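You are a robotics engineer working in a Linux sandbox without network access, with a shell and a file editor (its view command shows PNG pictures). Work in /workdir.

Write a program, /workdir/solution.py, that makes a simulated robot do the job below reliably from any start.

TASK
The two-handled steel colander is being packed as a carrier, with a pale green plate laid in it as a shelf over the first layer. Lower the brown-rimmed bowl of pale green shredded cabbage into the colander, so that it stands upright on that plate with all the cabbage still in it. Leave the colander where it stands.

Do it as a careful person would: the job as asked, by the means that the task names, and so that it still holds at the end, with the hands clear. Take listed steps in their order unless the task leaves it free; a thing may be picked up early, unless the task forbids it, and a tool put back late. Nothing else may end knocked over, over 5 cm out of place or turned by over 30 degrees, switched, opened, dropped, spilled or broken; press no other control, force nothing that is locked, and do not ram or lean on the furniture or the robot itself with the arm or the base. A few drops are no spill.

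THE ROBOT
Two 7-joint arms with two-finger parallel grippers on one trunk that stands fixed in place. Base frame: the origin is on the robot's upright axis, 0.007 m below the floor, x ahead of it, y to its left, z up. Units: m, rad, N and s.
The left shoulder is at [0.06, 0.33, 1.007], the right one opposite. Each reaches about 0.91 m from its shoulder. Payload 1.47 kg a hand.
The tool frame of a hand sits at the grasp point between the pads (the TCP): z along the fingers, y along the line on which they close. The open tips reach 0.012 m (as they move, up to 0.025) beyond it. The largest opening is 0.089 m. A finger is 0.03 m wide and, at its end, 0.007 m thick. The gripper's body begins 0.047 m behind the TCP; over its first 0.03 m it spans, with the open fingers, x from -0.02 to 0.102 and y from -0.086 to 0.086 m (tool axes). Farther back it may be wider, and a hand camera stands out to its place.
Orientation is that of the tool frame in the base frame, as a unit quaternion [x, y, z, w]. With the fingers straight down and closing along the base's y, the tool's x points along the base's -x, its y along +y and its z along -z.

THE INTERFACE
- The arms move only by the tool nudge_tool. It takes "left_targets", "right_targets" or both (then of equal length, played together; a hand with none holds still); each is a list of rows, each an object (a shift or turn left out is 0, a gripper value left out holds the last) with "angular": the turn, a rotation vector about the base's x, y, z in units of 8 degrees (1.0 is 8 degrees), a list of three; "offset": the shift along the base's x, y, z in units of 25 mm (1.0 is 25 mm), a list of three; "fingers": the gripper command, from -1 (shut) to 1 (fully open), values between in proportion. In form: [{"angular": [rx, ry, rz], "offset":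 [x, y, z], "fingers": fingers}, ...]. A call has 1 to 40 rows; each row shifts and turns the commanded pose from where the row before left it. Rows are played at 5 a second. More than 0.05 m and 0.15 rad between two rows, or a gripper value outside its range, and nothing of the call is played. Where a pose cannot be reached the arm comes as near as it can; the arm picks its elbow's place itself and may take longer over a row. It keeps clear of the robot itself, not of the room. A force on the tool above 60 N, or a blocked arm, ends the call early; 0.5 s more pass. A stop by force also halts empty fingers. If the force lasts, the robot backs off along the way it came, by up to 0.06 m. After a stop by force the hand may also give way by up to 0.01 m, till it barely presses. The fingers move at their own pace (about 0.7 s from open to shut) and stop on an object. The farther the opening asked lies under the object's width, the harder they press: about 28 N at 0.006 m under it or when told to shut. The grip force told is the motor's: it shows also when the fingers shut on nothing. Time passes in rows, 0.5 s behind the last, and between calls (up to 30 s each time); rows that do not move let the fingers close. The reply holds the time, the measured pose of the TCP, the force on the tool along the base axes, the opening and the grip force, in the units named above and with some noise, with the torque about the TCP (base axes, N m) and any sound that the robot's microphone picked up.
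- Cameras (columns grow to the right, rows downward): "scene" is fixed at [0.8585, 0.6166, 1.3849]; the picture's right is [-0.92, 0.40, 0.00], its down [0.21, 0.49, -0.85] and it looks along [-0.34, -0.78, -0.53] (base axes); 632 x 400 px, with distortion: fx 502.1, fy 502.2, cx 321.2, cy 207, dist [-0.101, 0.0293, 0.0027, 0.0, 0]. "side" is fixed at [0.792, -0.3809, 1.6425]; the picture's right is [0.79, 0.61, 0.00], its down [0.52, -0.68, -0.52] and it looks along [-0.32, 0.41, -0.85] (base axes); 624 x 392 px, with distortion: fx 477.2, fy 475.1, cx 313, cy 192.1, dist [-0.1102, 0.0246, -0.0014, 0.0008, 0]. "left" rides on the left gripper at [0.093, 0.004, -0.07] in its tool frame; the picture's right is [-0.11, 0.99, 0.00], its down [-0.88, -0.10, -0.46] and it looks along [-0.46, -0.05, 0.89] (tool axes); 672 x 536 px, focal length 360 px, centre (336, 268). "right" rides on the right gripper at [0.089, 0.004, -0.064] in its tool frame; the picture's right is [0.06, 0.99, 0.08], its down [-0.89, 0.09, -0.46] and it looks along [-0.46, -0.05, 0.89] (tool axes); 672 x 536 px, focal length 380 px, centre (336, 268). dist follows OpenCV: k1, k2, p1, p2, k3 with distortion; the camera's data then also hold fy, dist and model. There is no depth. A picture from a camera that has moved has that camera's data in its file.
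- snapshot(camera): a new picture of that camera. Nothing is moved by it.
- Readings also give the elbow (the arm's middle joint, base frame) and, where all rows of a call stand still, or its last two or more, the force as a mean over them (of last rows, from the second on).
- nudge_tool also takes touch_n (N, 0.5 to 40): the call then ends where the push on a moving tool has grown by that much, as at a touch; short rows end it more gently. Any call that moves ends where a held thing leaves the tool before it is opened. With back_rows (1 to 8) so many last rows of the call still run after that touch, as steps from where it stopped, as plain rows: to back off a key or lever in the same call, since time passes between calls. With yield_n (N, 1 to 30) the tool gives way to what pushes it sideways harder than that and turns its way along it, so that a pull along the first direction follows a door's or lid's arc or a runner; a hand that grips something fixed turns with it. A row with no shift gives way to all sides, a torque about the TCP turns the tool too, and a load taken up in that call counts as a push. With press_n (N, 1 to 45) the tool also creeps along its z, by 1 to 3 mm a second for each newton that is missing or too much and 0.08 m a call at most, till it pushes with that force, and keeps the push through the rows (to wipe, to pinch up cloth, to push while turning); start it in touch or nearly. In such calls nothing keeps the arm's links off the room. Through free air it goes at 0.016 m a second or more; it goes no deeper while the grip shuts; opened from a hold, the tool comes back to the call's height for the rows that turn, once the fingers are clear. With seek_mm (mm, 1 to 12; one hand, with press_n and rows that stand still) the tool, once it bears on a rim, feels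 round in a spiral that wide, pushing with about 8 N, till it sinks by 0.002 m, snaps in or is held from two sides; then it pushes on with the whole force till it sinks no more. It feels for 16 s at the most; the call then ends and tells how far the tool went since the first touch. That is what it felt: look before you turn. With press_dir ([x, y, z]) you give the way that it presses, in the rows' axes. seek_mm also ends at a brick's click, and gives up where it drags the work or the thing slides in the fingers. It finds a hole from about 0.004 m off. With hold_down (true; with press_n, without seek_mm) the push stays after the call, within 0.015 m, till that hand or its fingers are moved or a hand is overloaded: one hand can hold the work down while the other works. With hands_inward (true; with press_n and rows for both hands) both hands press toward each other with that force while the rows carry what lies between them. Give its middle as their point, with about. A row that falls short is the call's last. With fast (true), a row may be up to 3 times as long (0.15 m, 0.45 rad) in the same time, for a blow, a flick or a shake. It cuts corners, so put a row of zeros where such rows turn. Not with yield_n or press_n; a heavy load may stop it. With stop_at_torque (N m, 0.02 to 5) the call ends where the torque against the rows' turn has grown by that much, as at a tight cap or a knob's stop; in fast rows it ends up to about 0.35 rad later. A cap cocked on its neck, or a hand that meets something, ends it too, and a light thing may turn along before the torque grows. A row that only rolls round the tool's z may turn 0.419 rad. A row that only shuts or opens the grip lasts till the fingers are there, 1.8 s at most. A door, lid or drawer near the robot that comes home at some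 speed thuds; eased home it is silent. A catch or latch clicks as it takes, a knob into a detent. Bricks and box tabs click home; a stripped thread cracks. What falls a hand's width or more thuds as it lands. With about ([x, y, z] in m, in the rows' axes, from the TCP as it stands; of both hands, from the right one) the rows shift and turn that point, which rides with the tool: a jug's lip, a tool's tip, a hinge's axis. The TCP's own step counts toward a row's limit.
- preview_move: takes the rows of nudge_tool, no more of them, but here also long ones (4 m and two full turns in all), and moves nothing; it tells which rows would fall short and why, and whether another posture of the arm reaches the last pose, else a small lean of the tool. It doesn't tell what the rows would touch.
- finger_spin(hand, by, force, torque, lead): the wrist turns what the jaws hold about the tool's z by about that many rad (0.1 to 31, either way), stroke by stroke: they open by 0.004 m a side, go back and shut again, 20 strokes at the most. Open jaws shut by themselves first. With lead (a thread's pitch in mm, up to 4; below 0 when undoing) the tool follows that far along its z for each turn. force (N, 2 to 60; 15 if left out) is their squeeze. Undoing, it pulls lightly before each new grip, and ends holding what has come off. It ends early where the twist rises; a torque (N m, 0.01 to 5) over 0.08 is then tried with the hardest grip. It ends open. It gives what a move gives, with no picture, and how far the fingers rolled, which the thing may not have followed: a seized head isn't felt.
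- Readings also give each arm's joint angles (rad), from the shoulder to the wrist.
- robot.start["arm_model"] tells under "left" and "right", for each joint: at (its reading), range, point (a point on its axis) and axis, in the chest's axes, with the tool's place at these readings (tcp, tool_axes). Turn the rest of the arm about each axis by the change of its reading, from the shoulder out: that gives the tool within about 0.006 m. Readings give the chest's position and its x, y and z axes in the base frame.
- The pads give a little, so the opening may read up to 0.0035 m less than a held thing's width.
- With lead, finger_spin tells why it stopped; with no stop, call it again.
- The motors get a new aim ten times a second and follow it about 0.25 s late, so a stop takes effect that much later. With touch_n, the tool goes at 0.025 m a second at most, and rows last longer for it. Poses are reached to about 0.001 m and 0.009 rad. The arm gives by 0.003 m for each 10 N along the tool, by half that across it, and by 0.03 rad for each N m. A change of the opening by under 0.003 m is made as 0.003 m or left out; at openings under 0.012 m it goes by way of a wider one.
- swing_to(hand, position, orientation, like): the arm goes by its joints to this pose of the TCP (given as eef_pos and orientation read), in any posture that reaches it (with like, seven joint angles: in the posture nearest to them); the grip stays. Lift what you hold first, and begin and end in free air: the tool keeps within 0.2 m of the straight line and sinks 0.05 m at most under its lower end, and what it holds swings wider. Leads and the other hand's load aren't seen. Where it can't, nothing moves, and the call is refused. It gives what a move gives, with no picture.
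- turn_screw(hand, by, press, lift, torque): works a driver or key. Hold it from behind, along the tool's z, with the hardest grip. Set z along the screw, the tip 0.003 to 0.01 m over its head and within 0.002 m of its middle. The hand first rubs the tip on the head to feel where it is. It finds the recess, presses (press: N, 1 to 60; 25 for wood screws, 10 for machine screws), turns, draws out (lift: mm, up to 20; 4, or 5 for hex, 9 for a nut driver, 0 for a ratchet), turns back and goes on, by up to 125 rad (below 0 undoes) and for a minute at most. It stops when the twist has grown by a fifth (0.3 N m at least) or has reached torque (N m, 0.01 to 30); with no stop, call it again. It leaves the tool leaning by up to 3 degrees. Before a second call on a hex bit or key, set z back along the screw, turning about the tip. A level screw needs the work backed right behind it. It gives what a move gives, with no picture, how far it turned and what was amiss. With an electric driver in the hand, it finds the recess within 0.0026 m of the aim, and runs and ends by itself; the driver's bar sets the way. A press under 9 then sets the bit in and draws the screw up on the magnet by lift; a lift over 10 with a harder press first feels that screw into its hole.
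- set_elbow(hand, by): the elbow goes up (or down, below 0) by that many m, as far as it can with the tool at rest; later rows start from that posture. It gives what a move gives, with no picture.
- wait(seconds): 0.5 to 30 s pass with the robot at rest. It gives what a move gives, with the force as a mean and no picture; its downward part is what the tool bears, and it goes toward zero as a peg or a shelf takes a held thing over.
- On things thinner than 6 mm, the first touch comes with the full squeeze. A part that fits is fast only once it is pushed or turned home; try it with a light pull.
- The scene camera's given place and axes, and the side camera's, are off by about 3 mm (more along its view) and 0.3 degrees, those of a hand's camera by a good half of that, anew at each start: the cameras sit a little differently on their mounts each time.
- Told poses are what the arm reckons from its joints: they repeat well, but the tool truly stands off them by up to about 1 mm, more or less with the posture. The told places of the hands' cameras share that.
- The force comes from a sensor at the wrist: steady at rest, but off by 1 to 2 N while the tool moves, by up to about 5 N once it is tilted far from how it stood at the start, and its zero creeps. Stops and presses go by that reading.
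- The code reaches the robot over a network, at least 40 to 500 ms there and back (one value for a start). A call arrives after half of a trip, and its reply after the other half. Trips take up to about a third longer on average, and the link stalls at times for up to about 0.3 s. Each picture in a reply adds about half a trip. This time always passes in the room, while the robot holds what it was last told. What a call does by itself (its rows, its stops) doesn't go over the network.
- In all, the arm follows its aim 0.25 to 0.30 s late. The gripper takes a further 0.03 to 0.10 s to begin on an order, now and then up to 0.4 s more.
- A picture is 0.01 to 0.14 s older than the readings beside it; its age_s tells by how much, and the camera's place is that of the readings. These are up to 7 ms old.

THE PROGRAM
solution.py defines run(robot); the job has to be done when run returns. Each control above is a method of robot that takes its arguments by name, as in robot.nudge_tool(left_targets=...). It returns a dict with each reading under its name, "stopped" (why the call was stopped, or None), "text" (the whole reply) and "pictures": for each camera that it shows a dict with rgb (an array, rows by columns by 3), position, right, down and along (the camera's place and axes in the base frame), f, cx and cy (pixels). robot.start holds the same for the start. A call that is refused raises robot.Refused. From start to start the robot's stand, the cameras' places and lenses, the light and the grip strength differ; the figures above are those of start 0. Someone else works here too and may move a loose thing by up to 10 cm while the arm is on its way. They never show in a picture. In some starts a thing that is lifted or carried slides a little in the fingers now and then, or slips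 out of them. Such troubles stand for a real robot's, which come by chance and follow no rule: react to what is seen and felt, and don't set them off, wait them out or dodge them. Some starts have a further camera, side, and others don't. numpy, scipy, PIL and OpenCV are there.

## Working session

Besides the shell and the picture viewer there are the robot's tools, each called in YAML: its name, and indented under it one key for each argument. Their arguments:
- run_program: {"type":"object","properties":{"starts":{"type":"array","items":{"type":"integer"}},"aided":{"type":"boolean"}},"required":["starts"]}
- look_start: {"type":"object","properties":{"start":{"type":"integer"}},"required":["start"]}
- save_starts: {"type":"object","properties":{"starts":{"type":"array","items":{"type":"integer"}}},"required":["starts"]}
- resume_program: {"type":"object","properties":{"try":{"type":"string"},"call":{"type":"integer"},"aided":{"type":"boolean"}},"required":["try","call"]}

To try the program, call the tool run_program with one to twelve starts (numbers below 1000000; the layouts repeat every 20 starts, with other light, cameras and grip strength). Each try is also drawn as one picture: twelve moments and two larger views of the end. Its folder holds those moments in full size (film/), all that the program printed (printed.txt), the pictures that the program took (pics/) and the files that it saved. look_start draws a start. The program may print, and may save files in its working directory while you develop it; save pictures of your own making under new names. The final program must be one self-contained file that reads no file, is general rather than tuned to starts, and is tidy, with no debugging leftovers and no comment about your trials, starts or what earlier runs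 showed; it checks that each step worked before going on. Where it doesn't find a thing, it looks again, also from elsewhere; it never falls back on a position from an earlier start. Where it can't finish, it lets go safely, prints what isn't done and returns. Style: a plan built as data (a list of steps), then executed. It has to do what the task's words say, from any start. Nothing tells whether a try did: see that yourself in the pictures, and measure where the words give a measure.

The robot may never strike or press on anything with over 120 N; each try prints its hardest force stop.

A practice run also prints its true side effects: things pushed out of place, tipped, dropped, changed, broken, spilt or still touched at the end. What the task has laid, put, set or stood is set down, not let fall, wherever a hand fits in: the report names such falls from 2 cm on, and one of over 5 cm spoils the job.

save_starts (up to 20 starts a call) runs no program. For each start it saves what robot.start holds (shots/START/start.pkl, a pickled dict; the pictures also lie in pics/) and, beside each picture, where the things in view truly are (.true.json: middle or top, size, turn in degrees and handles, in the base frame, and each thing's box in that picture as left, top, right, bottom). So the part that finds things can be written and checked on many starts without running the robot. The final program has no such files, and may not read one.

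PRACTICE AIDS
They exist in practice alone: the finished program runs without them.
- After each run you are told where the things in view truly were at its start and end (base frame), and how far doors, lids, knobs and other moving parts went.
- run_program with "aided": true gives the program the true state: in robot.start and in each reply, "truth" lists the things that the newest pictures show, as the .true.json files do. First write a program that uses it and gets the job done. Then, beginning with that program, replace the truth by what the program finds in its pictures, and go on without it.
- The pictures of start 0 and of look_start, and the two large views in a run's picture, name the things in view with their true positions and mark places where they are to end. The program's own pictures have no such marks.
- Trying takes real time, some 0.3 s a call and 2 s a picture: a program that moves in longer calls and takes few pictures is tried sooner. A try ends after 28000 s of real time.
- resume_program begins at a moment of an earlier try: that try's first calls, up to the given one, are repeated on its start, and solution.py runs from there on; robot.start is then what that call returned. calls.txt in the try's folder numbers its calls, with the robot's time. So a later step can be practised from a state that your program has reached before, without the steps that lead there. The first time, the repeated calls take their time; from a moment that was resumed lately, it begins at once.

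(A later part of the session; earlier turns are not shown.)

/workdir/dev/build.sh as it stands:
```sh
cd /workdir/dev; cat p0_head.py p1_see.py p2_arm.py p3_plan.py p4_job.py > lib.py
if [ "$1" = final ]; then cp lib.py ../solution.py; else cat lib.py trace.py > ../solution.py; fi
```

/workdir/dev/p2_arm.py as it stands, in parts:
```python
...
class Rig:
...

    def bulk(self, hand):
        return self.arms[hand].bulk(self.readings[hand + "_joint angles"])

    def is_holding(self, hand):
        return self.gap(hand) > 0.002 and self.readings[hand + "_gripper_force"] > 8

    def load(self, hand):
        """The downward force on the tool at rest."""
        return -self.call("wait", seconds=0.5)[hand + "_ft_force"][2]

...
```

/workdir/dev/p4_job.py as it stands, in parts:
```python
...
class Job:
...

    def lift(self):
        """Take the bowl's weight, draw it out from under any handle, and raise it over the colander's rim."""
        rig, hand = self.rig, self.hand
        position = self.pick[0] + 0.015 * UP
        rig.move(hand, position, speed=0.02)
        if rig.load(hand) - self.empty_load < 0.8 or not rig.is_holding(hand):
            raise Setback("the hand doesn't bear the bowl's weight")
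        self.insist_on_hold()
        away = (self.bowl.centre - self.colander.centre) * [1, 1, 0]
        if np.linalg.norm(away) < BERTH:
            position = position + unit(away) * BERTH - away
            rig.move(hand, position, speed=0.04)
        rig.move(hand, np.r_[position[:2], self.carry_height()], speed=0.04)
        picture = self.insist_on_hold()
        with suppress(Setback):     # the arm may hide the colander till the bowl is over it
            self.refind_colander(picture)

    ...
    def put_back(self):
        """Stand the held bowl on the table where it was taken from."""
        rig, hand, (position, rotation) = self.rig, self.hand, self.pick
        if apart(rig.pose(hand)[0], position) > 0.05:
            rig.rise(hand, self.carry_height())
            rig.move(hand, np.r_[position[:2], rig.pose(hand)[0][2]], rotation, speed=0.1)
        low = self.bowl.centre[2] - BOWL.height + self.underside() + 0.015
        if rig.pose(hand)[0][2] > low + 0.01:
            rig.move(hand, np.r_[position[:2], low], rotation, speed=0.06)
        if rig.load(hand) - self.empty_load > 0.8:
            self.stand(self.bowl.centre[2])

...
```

```bash
cd /workdir && python3 - <<'EOF'
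p='dev/p2_arm.py'
s=open(p).read()
s=s.replace('''    def bulk(self, hand):
''','''    def moment(self, hand):
        return np.linalg.norm(self.readings[hand + "_moment"])

    def bulk(self, hand):
''')
open(p,'w').write(s)
p='dev/p4_job.py'
s=open(p).read()
s=s.replace('''        if rig.load(hand) - self.empty_load < 0.8 or not rig.is_holding(hand):
''','''        if not self.bears_bowl() or not rig.is_holding(hand):
''')
s=s.replace('''        if rig.load(hand) - self.empty_load > 0.8:
''','''        if self.bears_bowl():
''')
s=s.replace('''    def lift(self):
''','''    def bears_bowl(self):
        """Whether the wrist feels the bowl's weight, as a force or as a moment."""
        return self.rig.load(self.hand) - self.empty_load > 0.8 or self.rig.moment(self.hand) > 0.2

    def lift(self):
''')
open(p,'w').write(s)
EOF
sh dev/build.sh final && python3 -c "import solution" && diff dev/final_v1.py solution.py; cp solution.py dev/final_v2.py
```

```text
482a483,485
>     def moment(self, hand):
>         return np.linalg.norm(self.readings[hand + "_moment"])
> 
877a881,884
>     def bears_bowl(self):
>         """Whether the wrist feels the bowl's weight, as a force or as a moment."""
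>         return self.rig.load(self.hand) - self.empty_load > 0.8 or self.rig.moment(self.hand) > 0.2
> 
883c890
<         if rig.load(hand) - self.empty_load < 0.8 or not rig.is_holding(hand):
---
>         if not self.bears_bowl() or not rig.is_holding(hand):
992c999
<         if rig.load(hand) - self.empty_load > 0.8:
---
>         if self.bears_bowl():
```

run_program:
  starts: [2010,2033,2054,2075,2096,2117,2138,2159,2171,2192,2205,2226]

```text
start 2010: the program ran to its end; ended at 67 s after 48 calls; force stops 0; side effects: none; picture: runs/021_start2010/film.png
truly, at the start (base frame, m): cabbage bowl middle [0.388, -0.05, 0.802], turned 83.0 degrees; side plate middle [0.695, 0.081, 0.83], turned -140.0 degrees; shredded cabbage middle [0.408, -0.094, 0.801], turned 83.0 degrees; shredded cabbage middle [0.428, -0.068, 0.801], turned 83.0 degrees; shredded cabbage middle [0.357, -0.088, 0.801], turned 83.0 degrees; shredded cabbage middle [0.388, -0.05, 0.802], turned 83.0 degrees; shredded cabbage middle [0.429, -0.023, 0.801], turned 83.0 degrees; shredded cabbage middle [0.343, -0.057, 0.801], turned 83.0 degrees; shredded cabbage middle [0.393, -0.007, 0.801], turned 83.0 degrees; serving spoon middle [0.441, 0.144, 0.786], turned 87.0 degrees; shredded cabbage middle [0.354, -0.013, 0.801], turned 83.0 degrees; steel plate middle [0.454, 0.169, 0.784], turned 129.0 degrees; steel plate middle [0.454, 0.169, 0.779], turned 129.0 degrees; serving spoon middle [0.493, 0.141, 0.786], turned 86.0 degrees; rice paper bowl middle [0.566, 0.452, 0.8], turned 95.0 degrees; colander middle [0.695, 0.081, 0.831], turned 82.0 degrees
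truly, at the end (base frame, m): cabbage bowl middle [0.706, 0.081, 0.86], turned 83.0 degrees; side plate middle [0.695, 0.081, 0.83], turned -140.0 degrees; shredded cabbage middle [0.664, 0.074, 0.858], turned 84.0 degrees; shredded cabbage middle [0.678, 0.044, 0.858], turned 85.0 degrees; shredded cabbage middle [0.675, 0.119, 0.858], turned 80.0 degrees; shredded cabbage middle [0.73, 0.039, 0.859], turned 86.0 degrees; shredded cabbage middle [0.708, 0.082, 0.86], turned 82.0 degrees; shredded cabbage middle [0.713, 0.124, 0.859], turned 82.0 degrees; shredded cabbage middle [0.748, 0.064, 0.859], turned 85.0 degrees; shredded cabbage middle [0.748, 0.109, 0.859], turned 83.0 degrees; colander middle [0.695, 0.081, 0.831], turned 82.0 degrees; serving spoon middle [0.493, 0.141, 0.786], turned 86.0 degrees; steel plate middle [0.454, 0.169, 0.784], turned 129.0 degrees; serving spoon middle [0.441, 0.144, 0.786], turned 87.0 degrees; steel plate middle [0.454, 0.169, 0.779], turned 129.0 degrees
The bowl of cabbage stands on the plate in the colander.

start 2033: the program ran to its end; ended at 70 s after 47 calls; force stops 0; side effects: none; picture: runs/021_start2033/film.png
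truly, at the start (base frame, m): cabbage bowl middle [0.384, -0.069, 0.794], turned 110.0 degrees; side plate middle [0.684, 0.066, 0.822], turned -59.0 degrees; shredded cabbage middle [0.422, -0.099, 0.793], turned 110.0 degrees; shredded cabbage middle [0.373, -0.117, 0.793], turned 110.0 degrees; shredded cabbage middle [0.429, -0.067, 0.793], turned 110.0 degrees; shredded cabbage middle [0.384, -0.07, 0.793], turned 110.0 degrees; shredded cabbage middle [0.348, -0.096, 0.793], turned 110.0 degrees; shredded cabbage middle [0.408, -0.026, 0.793], turned 110.0 degrees; shredded cabbage middle [0.337, -0.051, 0.793], turned 110.0 degrees; shredded cabbage middle [0.369, -0.028, 0.793], turned 110.0 degrees; serving spoon middle [0.414, 0.153, 0.778], turned 39.0 degrees; steel plate middle [0.442, 0.16, 0.776], turned 82.0 degrees; serving spoon middle [0.447, 0.112, 0.778], turned 39.0 degrees; steel plate middle [0.442, 0.16, 0.771], turned 82.0 degrees; colander middle [0.684, 0.066, 0.823], turned 101.0 degrees
truly, at the end (base frame, m): cabbage bowl middle [0.693, 0.065, 0.852], turned 109.0 degrees; side plate middle [0.684, 0.066, 0.822], turned -59.0 degrees; shredded cabbage middle [0.659, 0.04, 0.85], turned 109.0 degrees; shredded cabbage middle [0.649, 0.085, 0.85], turned 107.0 degrees; shredded cabbage middle [0.684, 0.018, 0.85], turned 111.0 degrees; shredded cabbage middle [0.695, 0.065, 0.851], turned 107.0 degrees; shredded cabbage middle [0.681, 0.107, 0.851], turned 108.0 degrees; shredded cabbage middle [0.731, 0.036, 0.851], turned 111.0 degrees; shredded cabbage middle [0.718, 0.107, 0.851], turned 108.0 degrees; shredded cabbage middle [0.737, 0.067, 0.851], turned 110.0 degrees; colander middle [0.684, 0.066, 0.823], turned 101.0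 degrees; serving spoon middle [0.447, 0.112, 0.778], turned 39.0 degrees; steel plate middle [0.442, 0.16, 0.776], turned 82.0 degrees; steel plate middle [0.442, 0.16, 0.771], turned 82.0 degrees; serving spoon middle [0.414, 0.153, 0.778], turned 39.0 degrees
The bowl of cabbage stands on the plate in the colander.

start 2054: the program ran to its end; ended at 66 s after 46 calls; force stops 0; side effects: none; picture: runs/021_start2054/film.png
truly, at the start (base frame, m): cabbage bowl middle [0.331, -0.111, 0.795], turned 76.0 degrees; side plate middle [0.653, -0.024, 0.822], turned 65.0 degrees; shredded cabbage middle [0.369, -0.134, 0.794], turned 77.0 degrees; shredded cabbage middle [0.346, -0.157, 0.794], turned 77.0 degrees; shredded cabbage middle [0.375, -0.089, 0.794], turned 76.0 degrees; shredded cabbage middle [0.296, -0.145, 0.794], turned 76.0 degrees; shredded cabbage middle [0.331, -0.112, 0.793], turned 76.0 degrees; shredded cabbage middle [0.341, -0.069, 0.794], turned 76.0 degrees; shredded cabbage middle [0.286, -0.114, 0.794], turned 76.0 degrees; shredded cabbage middle [0.302, -0.071, 0.794], turned 76.0 degrees; serving spoon middle [0.387, 0.091, 0.778], turned 16.0 degrees; steel plate middle [0.414, 0.087, 0.776], turned 59.0 degrees; serving spoon middle [0.401, 0.043, 0.778], turned 15.0 degrees; steel plate middle [0.414, 0.087, 0.772], turned 59.0 degrees; colander middle [0.655, -0.03, 0.823], turned 70.0 degrees; rice paper bowl middle [0.588, 0.35, 0.793], turned 86.0 degrees
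truly, at the end (base frame, m): cabbage bowl middle [0.661, -0.034, 0.852], turned 77.0 degrees; side plate middle [0.653, -0.024, 0.822], turned 65.0 degrees; shredded cabbage middle [0.634, 0.004, 0.85], turned 75.0 degrees; shredded cabbage middle [0.617, -0.038, 0.852], turned 76.0 degrees; shredded cabbage middle [0.672, 0.008, 0.852], turned 76.0 degrees; shredded cabbage middle [0.662, -0.036, 0.851], turned 76.0 degrees; shredded cabbage middle [0.626, -0.068, 0.852], turned 77.0 degrees; shredded cabbage middle [0.704, -0.012, 0.851], turned 76.0 degrees; shredded cabbage middle [0.676, -0.08, 0.851], turned 76.0 degrees; shredded cabbage middle [0.699, -0.056, 0.851], turned 78.0 degrees; colander middle [0.655, -0.03, 0.823], turned 70.0 degrees; serving spoon middle [0.401, 0.043, 0.778], turned 15.0 degrees; steel plate middle [0.414, 0.087, 0.776], turned 59.0 degrees; serving spoon middle [0.387, 0.091, 0.778], turned 16.0 degrees; steel plate middle [0.414, 0.087, 0.772], turned 59.0 degrees; rice paper bowl middle [0.588, 0.35, 0.793], turned 86.0 degrees
The bowl of cabbage stands on the plate in the colander.

start 2075: the program ran to its end; ended at 78 s after 47 calls; force stops 0; side effects: none; picture: runs/021_start2075/film.png
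truly, at the start (base frame, m): cabbage bowl middle [0.376, -0.083, 0.787], turned 86.0 degrees; side plate middle [0.684, 0.067, 0.815], turned 157.0 degrees; shredded cabbage middle [0.399, -0.125, 0.786], turned 87.0 degrees; shredded cabbage middle [0.418, -0.098, 0.786], turned 87.0 degrees; shredded cabbage middle [0.347, -0.122, 0.786], turned 86.0 degrees; shredded cabbage middle [0.376, -0.083, 0.786], turned 86.0 degrees; shredded cabbage middle [0.416, -0.053, 0.786], turned 86.0 degrees; shredded cabbage middle [0.332, -0.093, 0.786], turned 86.0 degrees; shredded cabbage middle [0.379, -0.039, 0.786], turned 86.0 degrees; shredded cabbage middle [0.341, -0.047, 0.786], turned 86.0 degrees; serving spoon middle [0.415, 0.135, 0.771], turned 40.0 degrees; steel plate middle [0.444, 0.143, 0.769], turned 83.0 degrees; serving spoon middle [0.45, 0.094, 0.772], turned 39.0 degrees; steel plate middle [0.444, 0.143, 0.765], turned 83.0 degrees; colander middle [0.684, 0.067, 0.816], turned 74.0 degrees; rice paper bowl middle [0.576, 0.423, 0.786], turned 92.0 degrees
truly, at the end (base frame, m): cabbage bowl middle [0.692, 0.066, 0.845], turned 87.0 degrees; side plate middle [0.684, 0.067, 0.815], turned 157.0 degrees; shredded cabbage middle [0.651, 0.056, 0.843], turned 86.0 degrees; shredded cabbage middle [0.666, 0.026, 0.844], turned 88.0 degrees; shredded cabbage middle [0.657, 0.101, 0.844], turned 86.0 degrees; shredded cabbage middle [0.694, 0.065, 0.844], turned 85.0 degrees; shredded cabbage middle [0.716, 0.024, 0.844], turned 88.0 degrees; shredded cabbage middle [0.694, 0.108, 0.844], turned 87.0 degrees; shredded cabbage middle [0.734, 0.051, 0.844], turned 88.0 degrees; shredded cabbage middle [0.731, 0.097, 0.844], turned 88.0 degrees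; colander middle [0.684, 0.067, 0.816], turned 74.0 degrees; serving spoon middle [0.45, 0.094, 0.772], turned 39.0 degrees; steel plate middle [0.444, 0.143, 0.769], turned 83.0 degrees; steel plate middle [0.444, 0.143, 0.765], turned 83.0 degrees; serving spoon middle [0.415, 0.135, 0.771], turned 40.0 degrees
The bowl of cabbage stands on the plate in the colander.

start 2096: the program ran to its end; ended at 60 s after 46 calls; force stops 0; side effects: none; picture: runs/021_start2096/film.png
truly, at the start (base frame, m): cabbage bowl middle [0.326, -0.118, 0.795], turned 103.0 degrees; side plate middle [0.643, 0.008, 0.823], turned 2.0 degrees; shredded cabbage middle [0.361, -0.153, 0.795], turned 103.0 degrees; shredded cabbage middle [0.31, -0.164, 0.795], turned 103.0 degrees; shredded cabbage middle [0.371, -0.122, 0.795], turned 103.0 degrees; shredded cabbage middle [0.326, -0.119, 0.794], turned 103.0 degrees; shredded cabbage middle [0.287, -0.14, 0.795], turned 103.0 degrees; serving spoon middle [0.376, 0.088, 0.78], turned 67.0 degrees; shredded cabbage middle [0.356, -0.079, 0.795], turned 103.0 degrees; steel plate middle [0.398, 0.107, 0.778], turned 109.0 degrees; serving spoon middle [0.425, 0.067, 0.78], turned 66.0 degrees; steel plate middle [0.398, 0.107, 0.773], turned 109.0 degrees; shredded cabbage middle [0.283, -0.095, 0.795], turned 102.0 degrees; shredded cabbage middle [0.317, -0.076, 0.795], turned 103.0 degrees; colander middle [0.639, 0.004, 0.824], turned 100.0 degrees; rice paper bowl middle [0.553, 0.371, 0.793], turned 89.0 degrees
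truly, at the end (base frame, m): cabbage bowl middle [0.645, 0.001, 0.853], turned 116.0 degrees; side plate middle [0.643, 0.008, 0.823], turned 2.0 degrees; shredded cabbage middle [0.599, 0.012, 0.851], turned 116.0 degrees; shredded cabbage middle [0.627, 0.039, 0.852], turned 116.0 degrees; shredded cabbage middle [0.613, -0.03, 0.853], turned 116.0 degrees; shredded cabbage middle [0.646, 0.0, 0.852], turned 117.0 degrees; shredded cabbage middle [0.665, 0.045, 0.852], turned 116.0 degrees; shredded cabbage middle [0.64, -0.046, 0.852], turned 116.0 degrees; shredded cabbage middle [0.689, 0.007, 0.852], turned 115.0 degrees; shredded cabbage middle [0.686, -0.024, 0.852], turned 116.0 degrees; colander middle [0.639, 0.004, 0.824], turned 100.0 degrees; serving spoon middle [0.425, 0.067, 0.78], turned 66.0 degrees; steel plate middle [0.398, 0.107, 0.778], turned 109.0 degrees; serving spoon middle [0.376, 0.088, 0.78], turned 67.0 degrees; steel plate middle [0.398, 0.107, 0.773], turned 109.0 degrees; rice paper bowl middle [0.553, 0.371, 0.793], turned 89.0 degrees
The bowl of cabbage stands on the plate in the colander.

start 2117: the program ran to its end; ended at 69 s after 47 calls; force stops 0; side effects: none; picture: runs/021_start2117/film.png
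truly, at the start (base frame, m): cabbage bowl middle [0.435, -0.083, 0.802], turned 98.0 degrees; side plate middle [0.72, 0.08, 0.83], turned 18.0 degrees; shredded cabbage middle [0.415, -0.128, 0.802], turned 98.0 degrees; shredded cabbage middle [0.466, -0.121, 0.801], turned 98.0 degrees; shredded cabbage middle [0.394, -0.102, 0.802], turned 98.0 degrees; shredded cabbage middle [0.435, -0.084, 0.801], turned 98.0 degrees; shredded cabbage middle [0.479, -0.091, 0.802], turned 98.0 degrees; shredded cabbage middle [0.393, -0.056, 0.802], turned 98.0 degrees; shredded cabbage middle [0.468, -0.046, 0.802], turned 98.0 degrees; shredded cabbage middle [0.429, -0.04, 0.802], turned 98.0 degrees; serving spoon middle [0.458, 0.154, 0.785], turned 20.0 degrees; serving spoon middle [0.474, 0.109, 0.785], turned 20.0 degrees; steel plate middle [0.484, 0.151, 0.783], turned 63.0 degrees; steel plate middle [0.484, 0.151, 0.779], turned 63.0 degrees; colander middle [0.723, 0.075, 0.831], turned 108.0 degrees
truly, at the end (base frame, m): cabbage bowl middle [0.732, 0.073, 0.86], turned 96.0 degrees; side plate middle [0.72, 0.08, 0.83], turned 18.0 degrees; shredded cabbage middle [0.694, 0.055, 0.858], turned 98.0 degrees; shredded cabbage middle [0.692, 0.101, 0.859], turned 95.0 degrees; shredded cabbage middle [0.714, 0.028, 0.859], turned 99.0 degrees; shredded cabbage middle [0.734, 0.072, 0.859], turned 95.0 degrees; shredded cabbage middle [0.728, 0.114, 0.859], turned 96.0 degrees; shredded cabbage middle [0.764, 0.036, 0.859], turned 98.0 degrees; shredded cabbage middle [0.766, 0.108, 0.859], turned 96.0 degrees; shredded cabbage middle [0.776, 0.065, 0.859], turned 98.0 degrees; colander middle [0.723, 0.075, 0.831], turned 108.0 degrees; serving spoon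 middle [0.474, 0.109, 0.785], turned 20.0 degrees; steel plate middle [0.484, 0.151, 0.783], turned 63.0 degrees; serving spoon middle [0.458, 0.154, 0.785], turned 20.0 degrees; steel plate middle [0.484, 0.151, 0.779], turned 63.0 degrees
The bowl of cabbage stands on the plate in the colander.

start 2138: the program ran to its end; ended at 64 s after 47 calls; force stops 0; side effects: none; picture: runs/021_start2138/film.png
truly, at the start (base frame, m): cabbage bowl middle [0.341, -0.098, 0.8], turned 75.0 degrees; side plate middle [0.647, 0.014, 0.828], turned -14.0 degrees; serving spoon middle [0.379, 0.124, 0.784], turned 17.0 degrees; steel plate middle [0.407, 0.12, 0.782], turned 59.0 degrees; serving spoon middle [0.394, 0.074, 0.784], turned 16.0 degrees; steel plate middle [0.407, 0.12, 0.777], turned 59.0 degrees; shredded cabbage middle [0.355, -0.145, 0.799], turned 75.0 degrees; shredded cabbage middle [0.379, -0.122, 0.799], turned 75.0 degrees; shredded cabbage middle [0.305, -0.131, 0.799], turned 75.0 degrees; shredded cabbage middle [0.341, -0.099, 0.8], turned 75.0 degrees; shredded cabbage middle [0.386, -0.077, 0.799], turned 75.0 degrees; shredded cabbage middle [0.296, -0.1, 0.799], turned 75.0 degrees; shredded cabbage middle [0.352, -0.056, 0.799], turned 75.0 degrees; shredded cabbage middle [0.313, -0.057, 0.799], turned 75.0 degrees; colander middle [0.647, 0.014, 0.829], turned 101.0 degrees; rice paper bowl middle [0.562, 0.381, 0.799], turned 88.0 degrees
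truly, at the end (base frame, m): cabbage bowl middle [0.652, 0.013, 0.858], turned 87.0 degrees; side plate middle [0.647, 0.014, 0.828], turned -14.0 degrees; shredded cabbage middle [0.618, 0.046, 0.856], turned 86.0 degrees; shredded cabbage middle [0.61, 0.0, 0.856], turned 89.0 degrees; shredded cabbage middle [0.655, 0.055, 0.856], turned 86.0 degrees; shredded cabbage middle [0.653, 0.011, 0.858], turned 87.0 degrees; shredded cabbage middle [0.627, -0.028, 0.857], turned 90.0 degrees; shredded cabbage middle [0.691, 0.042, 0.857], turned 87.0 degrees; shredded cabbage middle [0.677, -0.029, 0.857], turned 89.0 degrees; shredded cabbage middle [0.694, -0.002, 0.857], turned 88.0 degrees; colander middle [0.647, 0.014, 0.829], turned 101.0 degrees; serving spoon middle [0.394, 0.074, 0.784], turned 16.0 degrees; steel plate middle [0.407, 0.12, 0.782], turned 59.0 degrees; serving spoon middle [0.379, 0.124, 0.784], turned 17.0 degrees; steel plate middle [0.407, 0.12, 0.777], turned 59.0 degrees; rice paper bowl middle [0.562, 0.381, 0.799], turned 88.0 degrees
The bowl of cabbage stands on the plate in the colander.

start 2159: the program ran to its end; ended at 70 s after 47 calls; force stops 0; side effects: none; picture: runs/021_start2159/film.png
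truly, at the start (base frame, m): cabbage bowl middle [0.45, -0.08, 0.789], turned 81.0 degrees; side plate middle [0.735, 0.066, 0.817], turned -29.0 degrees; shredded cabbage middle [0.417, -0.117, 0.788], turned 81.0 degrees; shredded cabbage middle [0.468, -0.125, 0.788], turned 81.0 degrees; shredded cabbage middle [0.405, -0.086, 0.788], turned 81.0 degrees; shredded cabbage middle [0.49, -0.1, 0.788], turned 81.0 degrees; shredded cabbage middle [0.449, -0.081, 0.788], turned 81.0 degrees; shredded cabbage middle [0.418, -0.042, 0.788], turned 80.0 degrees; serving spoon middle [0.47, 0.118, 0.772], turned 63.0 degrees; shredded cabbage middle [0.492, -0.055, 0.788], turned 80.0 degrees; shredded cabbage middle [0.457, -0.037, 0.788], turned 81.0 degrees; steel plate middle [0.492, 0.136, 0.77], turned 105.0 degrees; steel plate middle [0.492, 0.136, 0.766], turned 105.0 degrees; serving spoon middle [0.515, 0.095, 0.773], turned 62.0 degrees; rice bowl middle [0.414, 0.501, 0.782], turned 108.0 degrees; rice paper bowl middle [0.618, 0.423, 0.788], turned 95.0 degrees
truly, at the end (base frame, m): cabbage bowl middle [0.731, 0.062, 0.847], turned 82.0 degrees; side plate middle [0.735, 0.066, 0.816], turned -29.0 degrees; shredded cabbage middle [0.689, 0.056, 0.845], turned 81.0 degrees; shredded cabbage middle [0.7, 0.025, 0.846], turned 83.0 degrees; shredded cabbage middle [0.699, 0.1, 0.846], turned 80.0 degrees; shredded cabbage middle [0.733, 0.062, 0.846], turned 79.0 degrees; shredded cabbage middle [0.75, 0.018, 0.846], turned 82.0 degrees; shredded cabbage middle [0.737, 0.105, 0.846], turned 81.0 degrees; shredded cabbage middle [0.771, 0.043, 0.846], turned 82.0 degrees; shredded cabbage middle [0.772, 0.089, 0.846], turned 81.0 degrees; colander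 middle [0.729, 0.066, 0.817], turned 112.0 degrees; serving spoon middle [0.515, 0.095, 0.773], turned 62.0 degrees; steel plate middle [0.492, 0.136, 0.77], turned 105.0 degrees; serving spoon middle [0.47, 0.118, 0.772], turned 63.0 degrees; steel plate middle [0.492, 0.136, 0.766], turned 105.0 degrees
The bowl of cabbage stands on the plate in the colander.

start 2171: the program ran to its end; ended at 72 s after 47 calls; force stops 0; side effects: none; picture: runs/021_start2171/film.png
truly, at the start (base frame, m): cabbage bowl middle [0.543, -0.079, 0.798], turned 87.0 degrees; side plate middle [0.825, 0.084, 0.826], turned -96.0 degrees; shredded cabbage middle [0.567, -0.122, 0.797], turned 87.0 degrees; shredded cabbage middle [0.515, -0.119, 0.797], turned 87.0 degrees; shredded cabbage middle [0.585, -0.095, 0.797], turned 87.0 degrees; shredded cabbage middle [0.543, -0.08, 0.797], turned 87.0 degrees; shredded cabbage middle [0.5, -0.09, 0.797], turned 87.0 degrees; shredded cabbage middle [0.581, -0.05, 0.797], turned 87.0 degrees; shredded cabbage middle [0.507, -0.045, 0.797], turned 87.0 degrees; shredded cabbage middle [0.545, -0.036, 0.797], turned 87.0 degrees; serving spoon middle [0.558, 0.124, 0.782], turned 67.0 degrees; steel plate middle [0.579, 0.143, 0.78], turned 109.0 degrees; steel plate middle [0.579, 0.143, 0.776], turned 109.0 degrees; serving spoon middle [0.606, 0.103, 0.783], turned 66.0 degrees
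truly, at the end (base frame, m): cabbage bowl middle [0.827, 0.078, 0.856], turned 88.0 degrees; side plate middle [0.825, 0.084, 0.826], turned -96.0 degrees; shredded cabbage middle [0.786, 0.068, 0.854], turned 87.0 degrees; shredded cabbage middle [0.801, 0.038, 0.855], turned 89.0 degrees; shredded cabbage middle [0.792, 0.113, 0.855], turned 86.0 degrees; shredded cabbage middle [0.829, 0.077, 0.855], turned 86.0 degrees; shredded cabbage middle [0.852, 0.037, 0.855], turned 89.0 degrees; shredded cabbage middle [0.829, 0.121, 0.855], turned 87.0 degrees; shredded cabbage middle [0.869, 0.063, 0.855], turned 88.0 degrees; shredded cabbage middle [0.865, 0.108, 0.855], turned 88.0 degrees; colander middle [0.823, 0.081, 0.827], turned 112.0 degrees; serving spoon middle [0.606, 0.103, 0.783], turned 66.0 degrees; steel plate middle [0.579, 0.143, 0.78], turned 109.0 degrees; serving spoon middle [0.558, 0.124, 0.782], turned 67.0 degrees; steel plate middle [0.579, 0.143, 0.776], turned 109.0 degrees
The bowl of cabbage stands on the plate in the colander.

start 2192: the program ran to its end; ended at 68 s after 48 calls; force stops 0; side effects: none; picture: runs/021_start2192/film.png
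truly, at the start (base frame, m): cabbage bowl middle [0.723, 0.146, 0.8], turned -8.0 degrees; side plate middle [0.81, -0.155, 0.828], turned -71.0 degrees; shredded cabbage middle [0.685, 0.177, 0.8], turned -8.0 degrees; shredded cabbage middle [0.679, 0.126, 0.8], turned -8.0 degrees; shredded cabbage middle [0.716, 0.19, 0.8], turned -8.0 degrees; shredded cabbage middle [0.704, 0.105, 0.8], turned -8.0 degrees; shredded cabbage middle [0.722, 0.146, 0.799], turned -8.0 degrees; shredded cabbage middle [0.76, 0.178, 0.8], turned -8.0 degrees; shredded cabbage middle [0.75, 0.104, 0.8], turned -8.0 degrees; shredded cabbage middle [0.766, 0.14, 0.8], turned -8.0 degrees; colander middle [0.806, -0.158, 0.829], turned -14.0 degrees
truly, at the end (base frame, m): cabbage bowl middle [0.811, -0.156, 0.858], turned 21.0 degrees; side plate middle [0.81, -0.155, 0.828], turned -71.0 degrees; shredded cabbage middle [0.784, -0.194, 0.856], turned 22.0 degrees; shredded cabbage middle [0.766, -0.146, 0.856], turned 20.0 degrees; shredded cabbage middle [0.815, -0.201, 0.858], turned 21.0 degrees; shredded cabbage middle [0.812, -0.157, 0.857], turned 20.0 degrees; shredded cabbage middle [0.786, -0.12, 0.857], turned 18.0 degrees; shredded cabbage middle [0.854, -0.18, 0.857], turned 20.0 degrees; shredded cabbage middle [0.83, -0.111, 0.857], turned 19.0 degrees; shredded cabbage middle [0.852, -0.142, 0.857], turned 20.0 degrees; colander middle [0.806, -0.158, 0.829], turned -14.0 degrees; serving spoon middle [0.902, 0.033, 0.783], turned -6.0 degrees; steel plate middle [0.93, 0.068, 0.781], turned 37.0 degrees; steel plate middle [0.93, 0.068, 0.777], turned 37.0 degrees; serving spoon middle [0.907, 0.081, 0.783], turned -5.0 degrees
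The bowl of cabbage stands on the plate in the colander.

start 2205: the program ran to its end; ended at 75 s after 47 calls; force stops 0; side effects: none; picture: runs/021_start2205/film.png
truly, at the start (base frame, m): cabbage bowl middle [0.306, -0.052, 0.785], turned 74.0 degrees; side plate middle [0.63, 0.06, 0.813], turned 136.0 degrees; shredded cabbage middle [0.343, -0.077, 0.784], turned 74.0 degrees; shredded cabbage middle [0.319, -0.099, 0.784], turned 74.0 degrees; shredded cabbage middle [0.351, -0.032, 0.784], turned 74.0 degrees; shredded cabbage middle [0.306, -0.053, 0.783], turned 74.0 degrees; shredded cabbage middle [0.27, -0.085, 0.784], turned 74.0 degrees; shredded cabbage middle [0.318, -0.01, 0.784], turned 74.0 degrees; shredded cabbage middle [0.261, -0.053, 0.784], turned 74.0 degrees; serving spoon middle [0.418, 0.131, 0.769], turned 74.0 degrees; shredded cabbage middle [0.279, -0.011, 0.784], turned 74.0 degrees; serving spoon middle [0.369, 0.144, 0.768], turned 75.0 degrees; steel plate middle [0.387, 0.165, 0.767], turned 117.0 degrees; steel plate middle [0.387, 0.165, 0.762], turned 117.0 degrees; colander middle [0.63, 0.055, 0.813], turned 80.0 degrees; rice paper bowl middle [0.555, 0.426, 0.783], turned 86.0 degrees
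truly, at the end (base frame, m): cabbage bowl middle [0.635, 0.054, 0.843], turned 104.0 degrees; side plate middle [0.63, 0.059, 0.812], turned 136.0 degrees; shredded cabbage middle [0.595, 0.076, 0.839], turned 102.0 degrees; shredded cabbage middle [0.627, 0.096, 0.842], turned 102.0 degrees; shredded cabbage middle [0.599, 0.03, 0.842], turned 103.0 degrees; shredded cabbage middle [0.639, 0.052, 0.841], turned 103.0 degrees; shredded cabbage middle [0.665, 0.092, 0.841], turned 102.0 degrees; shredded cabbage middle [0.623, 0.008, 0.841], turned 106.0 degrees; shredded cabbage middle [0.681, 0.051, 0.842], turned 104.0 degrees; shredded cabbage middle [0.672, 0.021, 0.842], turned 105.0 degrees; colander middle [0.63, 0.055, 0.813], turned 80.0 degrees; serving spoon middle [0.418, 0.131, 0.769], turned 74.0 degrees; steel plate middle [0.387, 0.165, 0.767], turned 117.0 degrees; serving spoon middle [0.369, 0.144, 0.768], turned 75.0 degrees; steel plate middle [0.387, 0.165, 0.762], turned 117.0 degrees; rice paper bowl middle [0.555, 0.426, 0.783], turned 86.0 degrees
The bowl of cabbage stands on the plate in the colander.

start 2226: the program ran to its end; ended at 64 s after 47 calls; force stops 0; side effects: none; picture: runs/021_start2226/film.png
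truly, at the start (base frame, m): cabbage bowl middle [0.312, 0.001, 0.79], turned 101.0 degrees; side plate middle [0.619, 0.129, 0.818], turned -150.0 degrees; serving spoon middle [0.398, 0.172, 0.773], turned 58.0 degrees; serving spoon middle [0.356, 0.197, 0.773], turned 59.0 degrees; steel plate middle [0.379, 0.212, 0.771], turned 101.0 degrees; shredded cabbage middle [0.345, -0.034, 0.789], turned 101.0 degrees; steel plate middle [0.379, 0.212, 0.767], turned 101.0 degrees; shredded cabbage middle [0.294, -0.045, 0.789], turned 101.0 degrees; shredded cabbage middle [0.356, -0.004, 0.789], turned 101.0 degrees; shredded cabbage middle [0.312, 0.001, 0.789], turned 101.0 degrees; shredded cabbage middle [0.272, -0.02, 0.789], turned 101.0 degrees; shredded cabbage middle [0.342, 0.04, 0.789], turned 101.0 degrees; shredded cabbage middle [0.268, 0.026, 0.789], turned 101.0 degrees; shredded cabbage middle [0.303, 0.044, 0.789], turned 101.0 degrees; colander middle [0.619, 0.129, 0.818], turned 85.0 degrees; rice paper bowl middle [0.505, 0.489, 0.788], turned 93.0 degrees
truly, at the end (base frame, m): cabbage bowl middle [0.621, 0.129, 0.848], turned 74.0 degrees; side plate middle [0.619, 0.129, 0.817], turned -150.0 degrees; shredded cabbage middle [0.588, 0.097, 0.845], turned 75.0 degrees; shredded cabbage middle [0.58, 0.13, 0.846], turned 73.0 degrees; shredded cabbage middle [0.638, 0.083, 0.847], turned 76.0 degrees; shredded cabbage middle [0.597, 0.172, 0.847], turned 71.0 degrees; shredded cabbage middle [0.624, 0.129, 0.847], turned 73.0 degrees; shredded cabbage middle [0.659, 0.105, 0.847], turned 75.0 degrees; shredded cabbage middle [0.635, 0.17, 0.847], turned 72.0 degrees; shredded cabbage middle [0.667, 0.149, 0.847], turned 73.0 degrees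; colander middle [0.619, 0.129, 0.818], turned 85.0 degrees; serving spoon middle [0.398, 0.172, 0.773], turned 58.0 degrees; steel plate middle [0.379, 0.212, 0.771], turned 101.0 degrees; steel plate middle [0.379, 0.212, 0.767], turned 101.0 degrees; serving spoon middle [0.356, 0.197, 0.773], turned 59.0 degrees
The bowl of cabbage stands on the plate in the colander.
```

```bash
cd /workdir && cmp solution.py runs/021_start2226/solution.py && python3 - <<'EOF'
from PIL import Image, ImageDraw
import glob
W=Image.new('RGB',(480*3,300*4))
for i,d in enumerate(sorted(glob.glob('runs/021_start*'))):
    im=Image.open(sorted(glob.glob(d+'/film/*.png'))[-1]).convert('RGB').resize((480,300))
    ImageDraw.Draw(im).text((4,286),d[-4:],fill=(255,255,0))
    W.paste(im,((i%3)*480,(i//3)*300))
W.save('/tmp/ends.png')
EOF
```

```text
(no output)
```

View /tmp/ends.png

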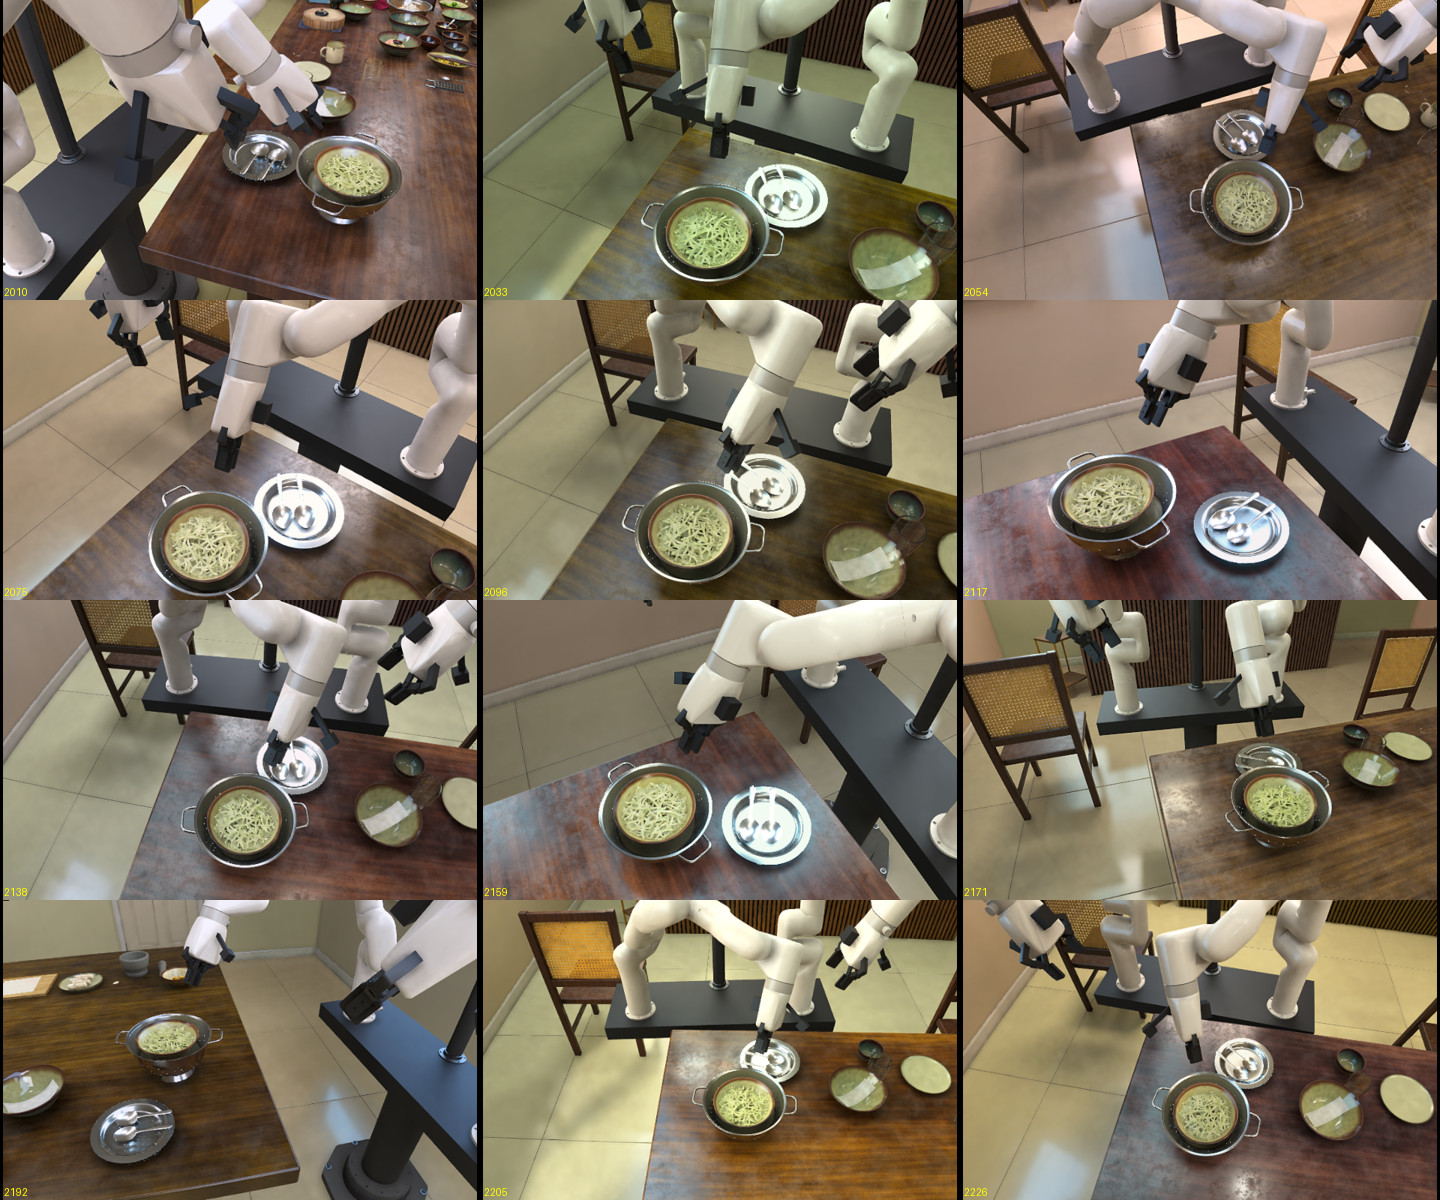

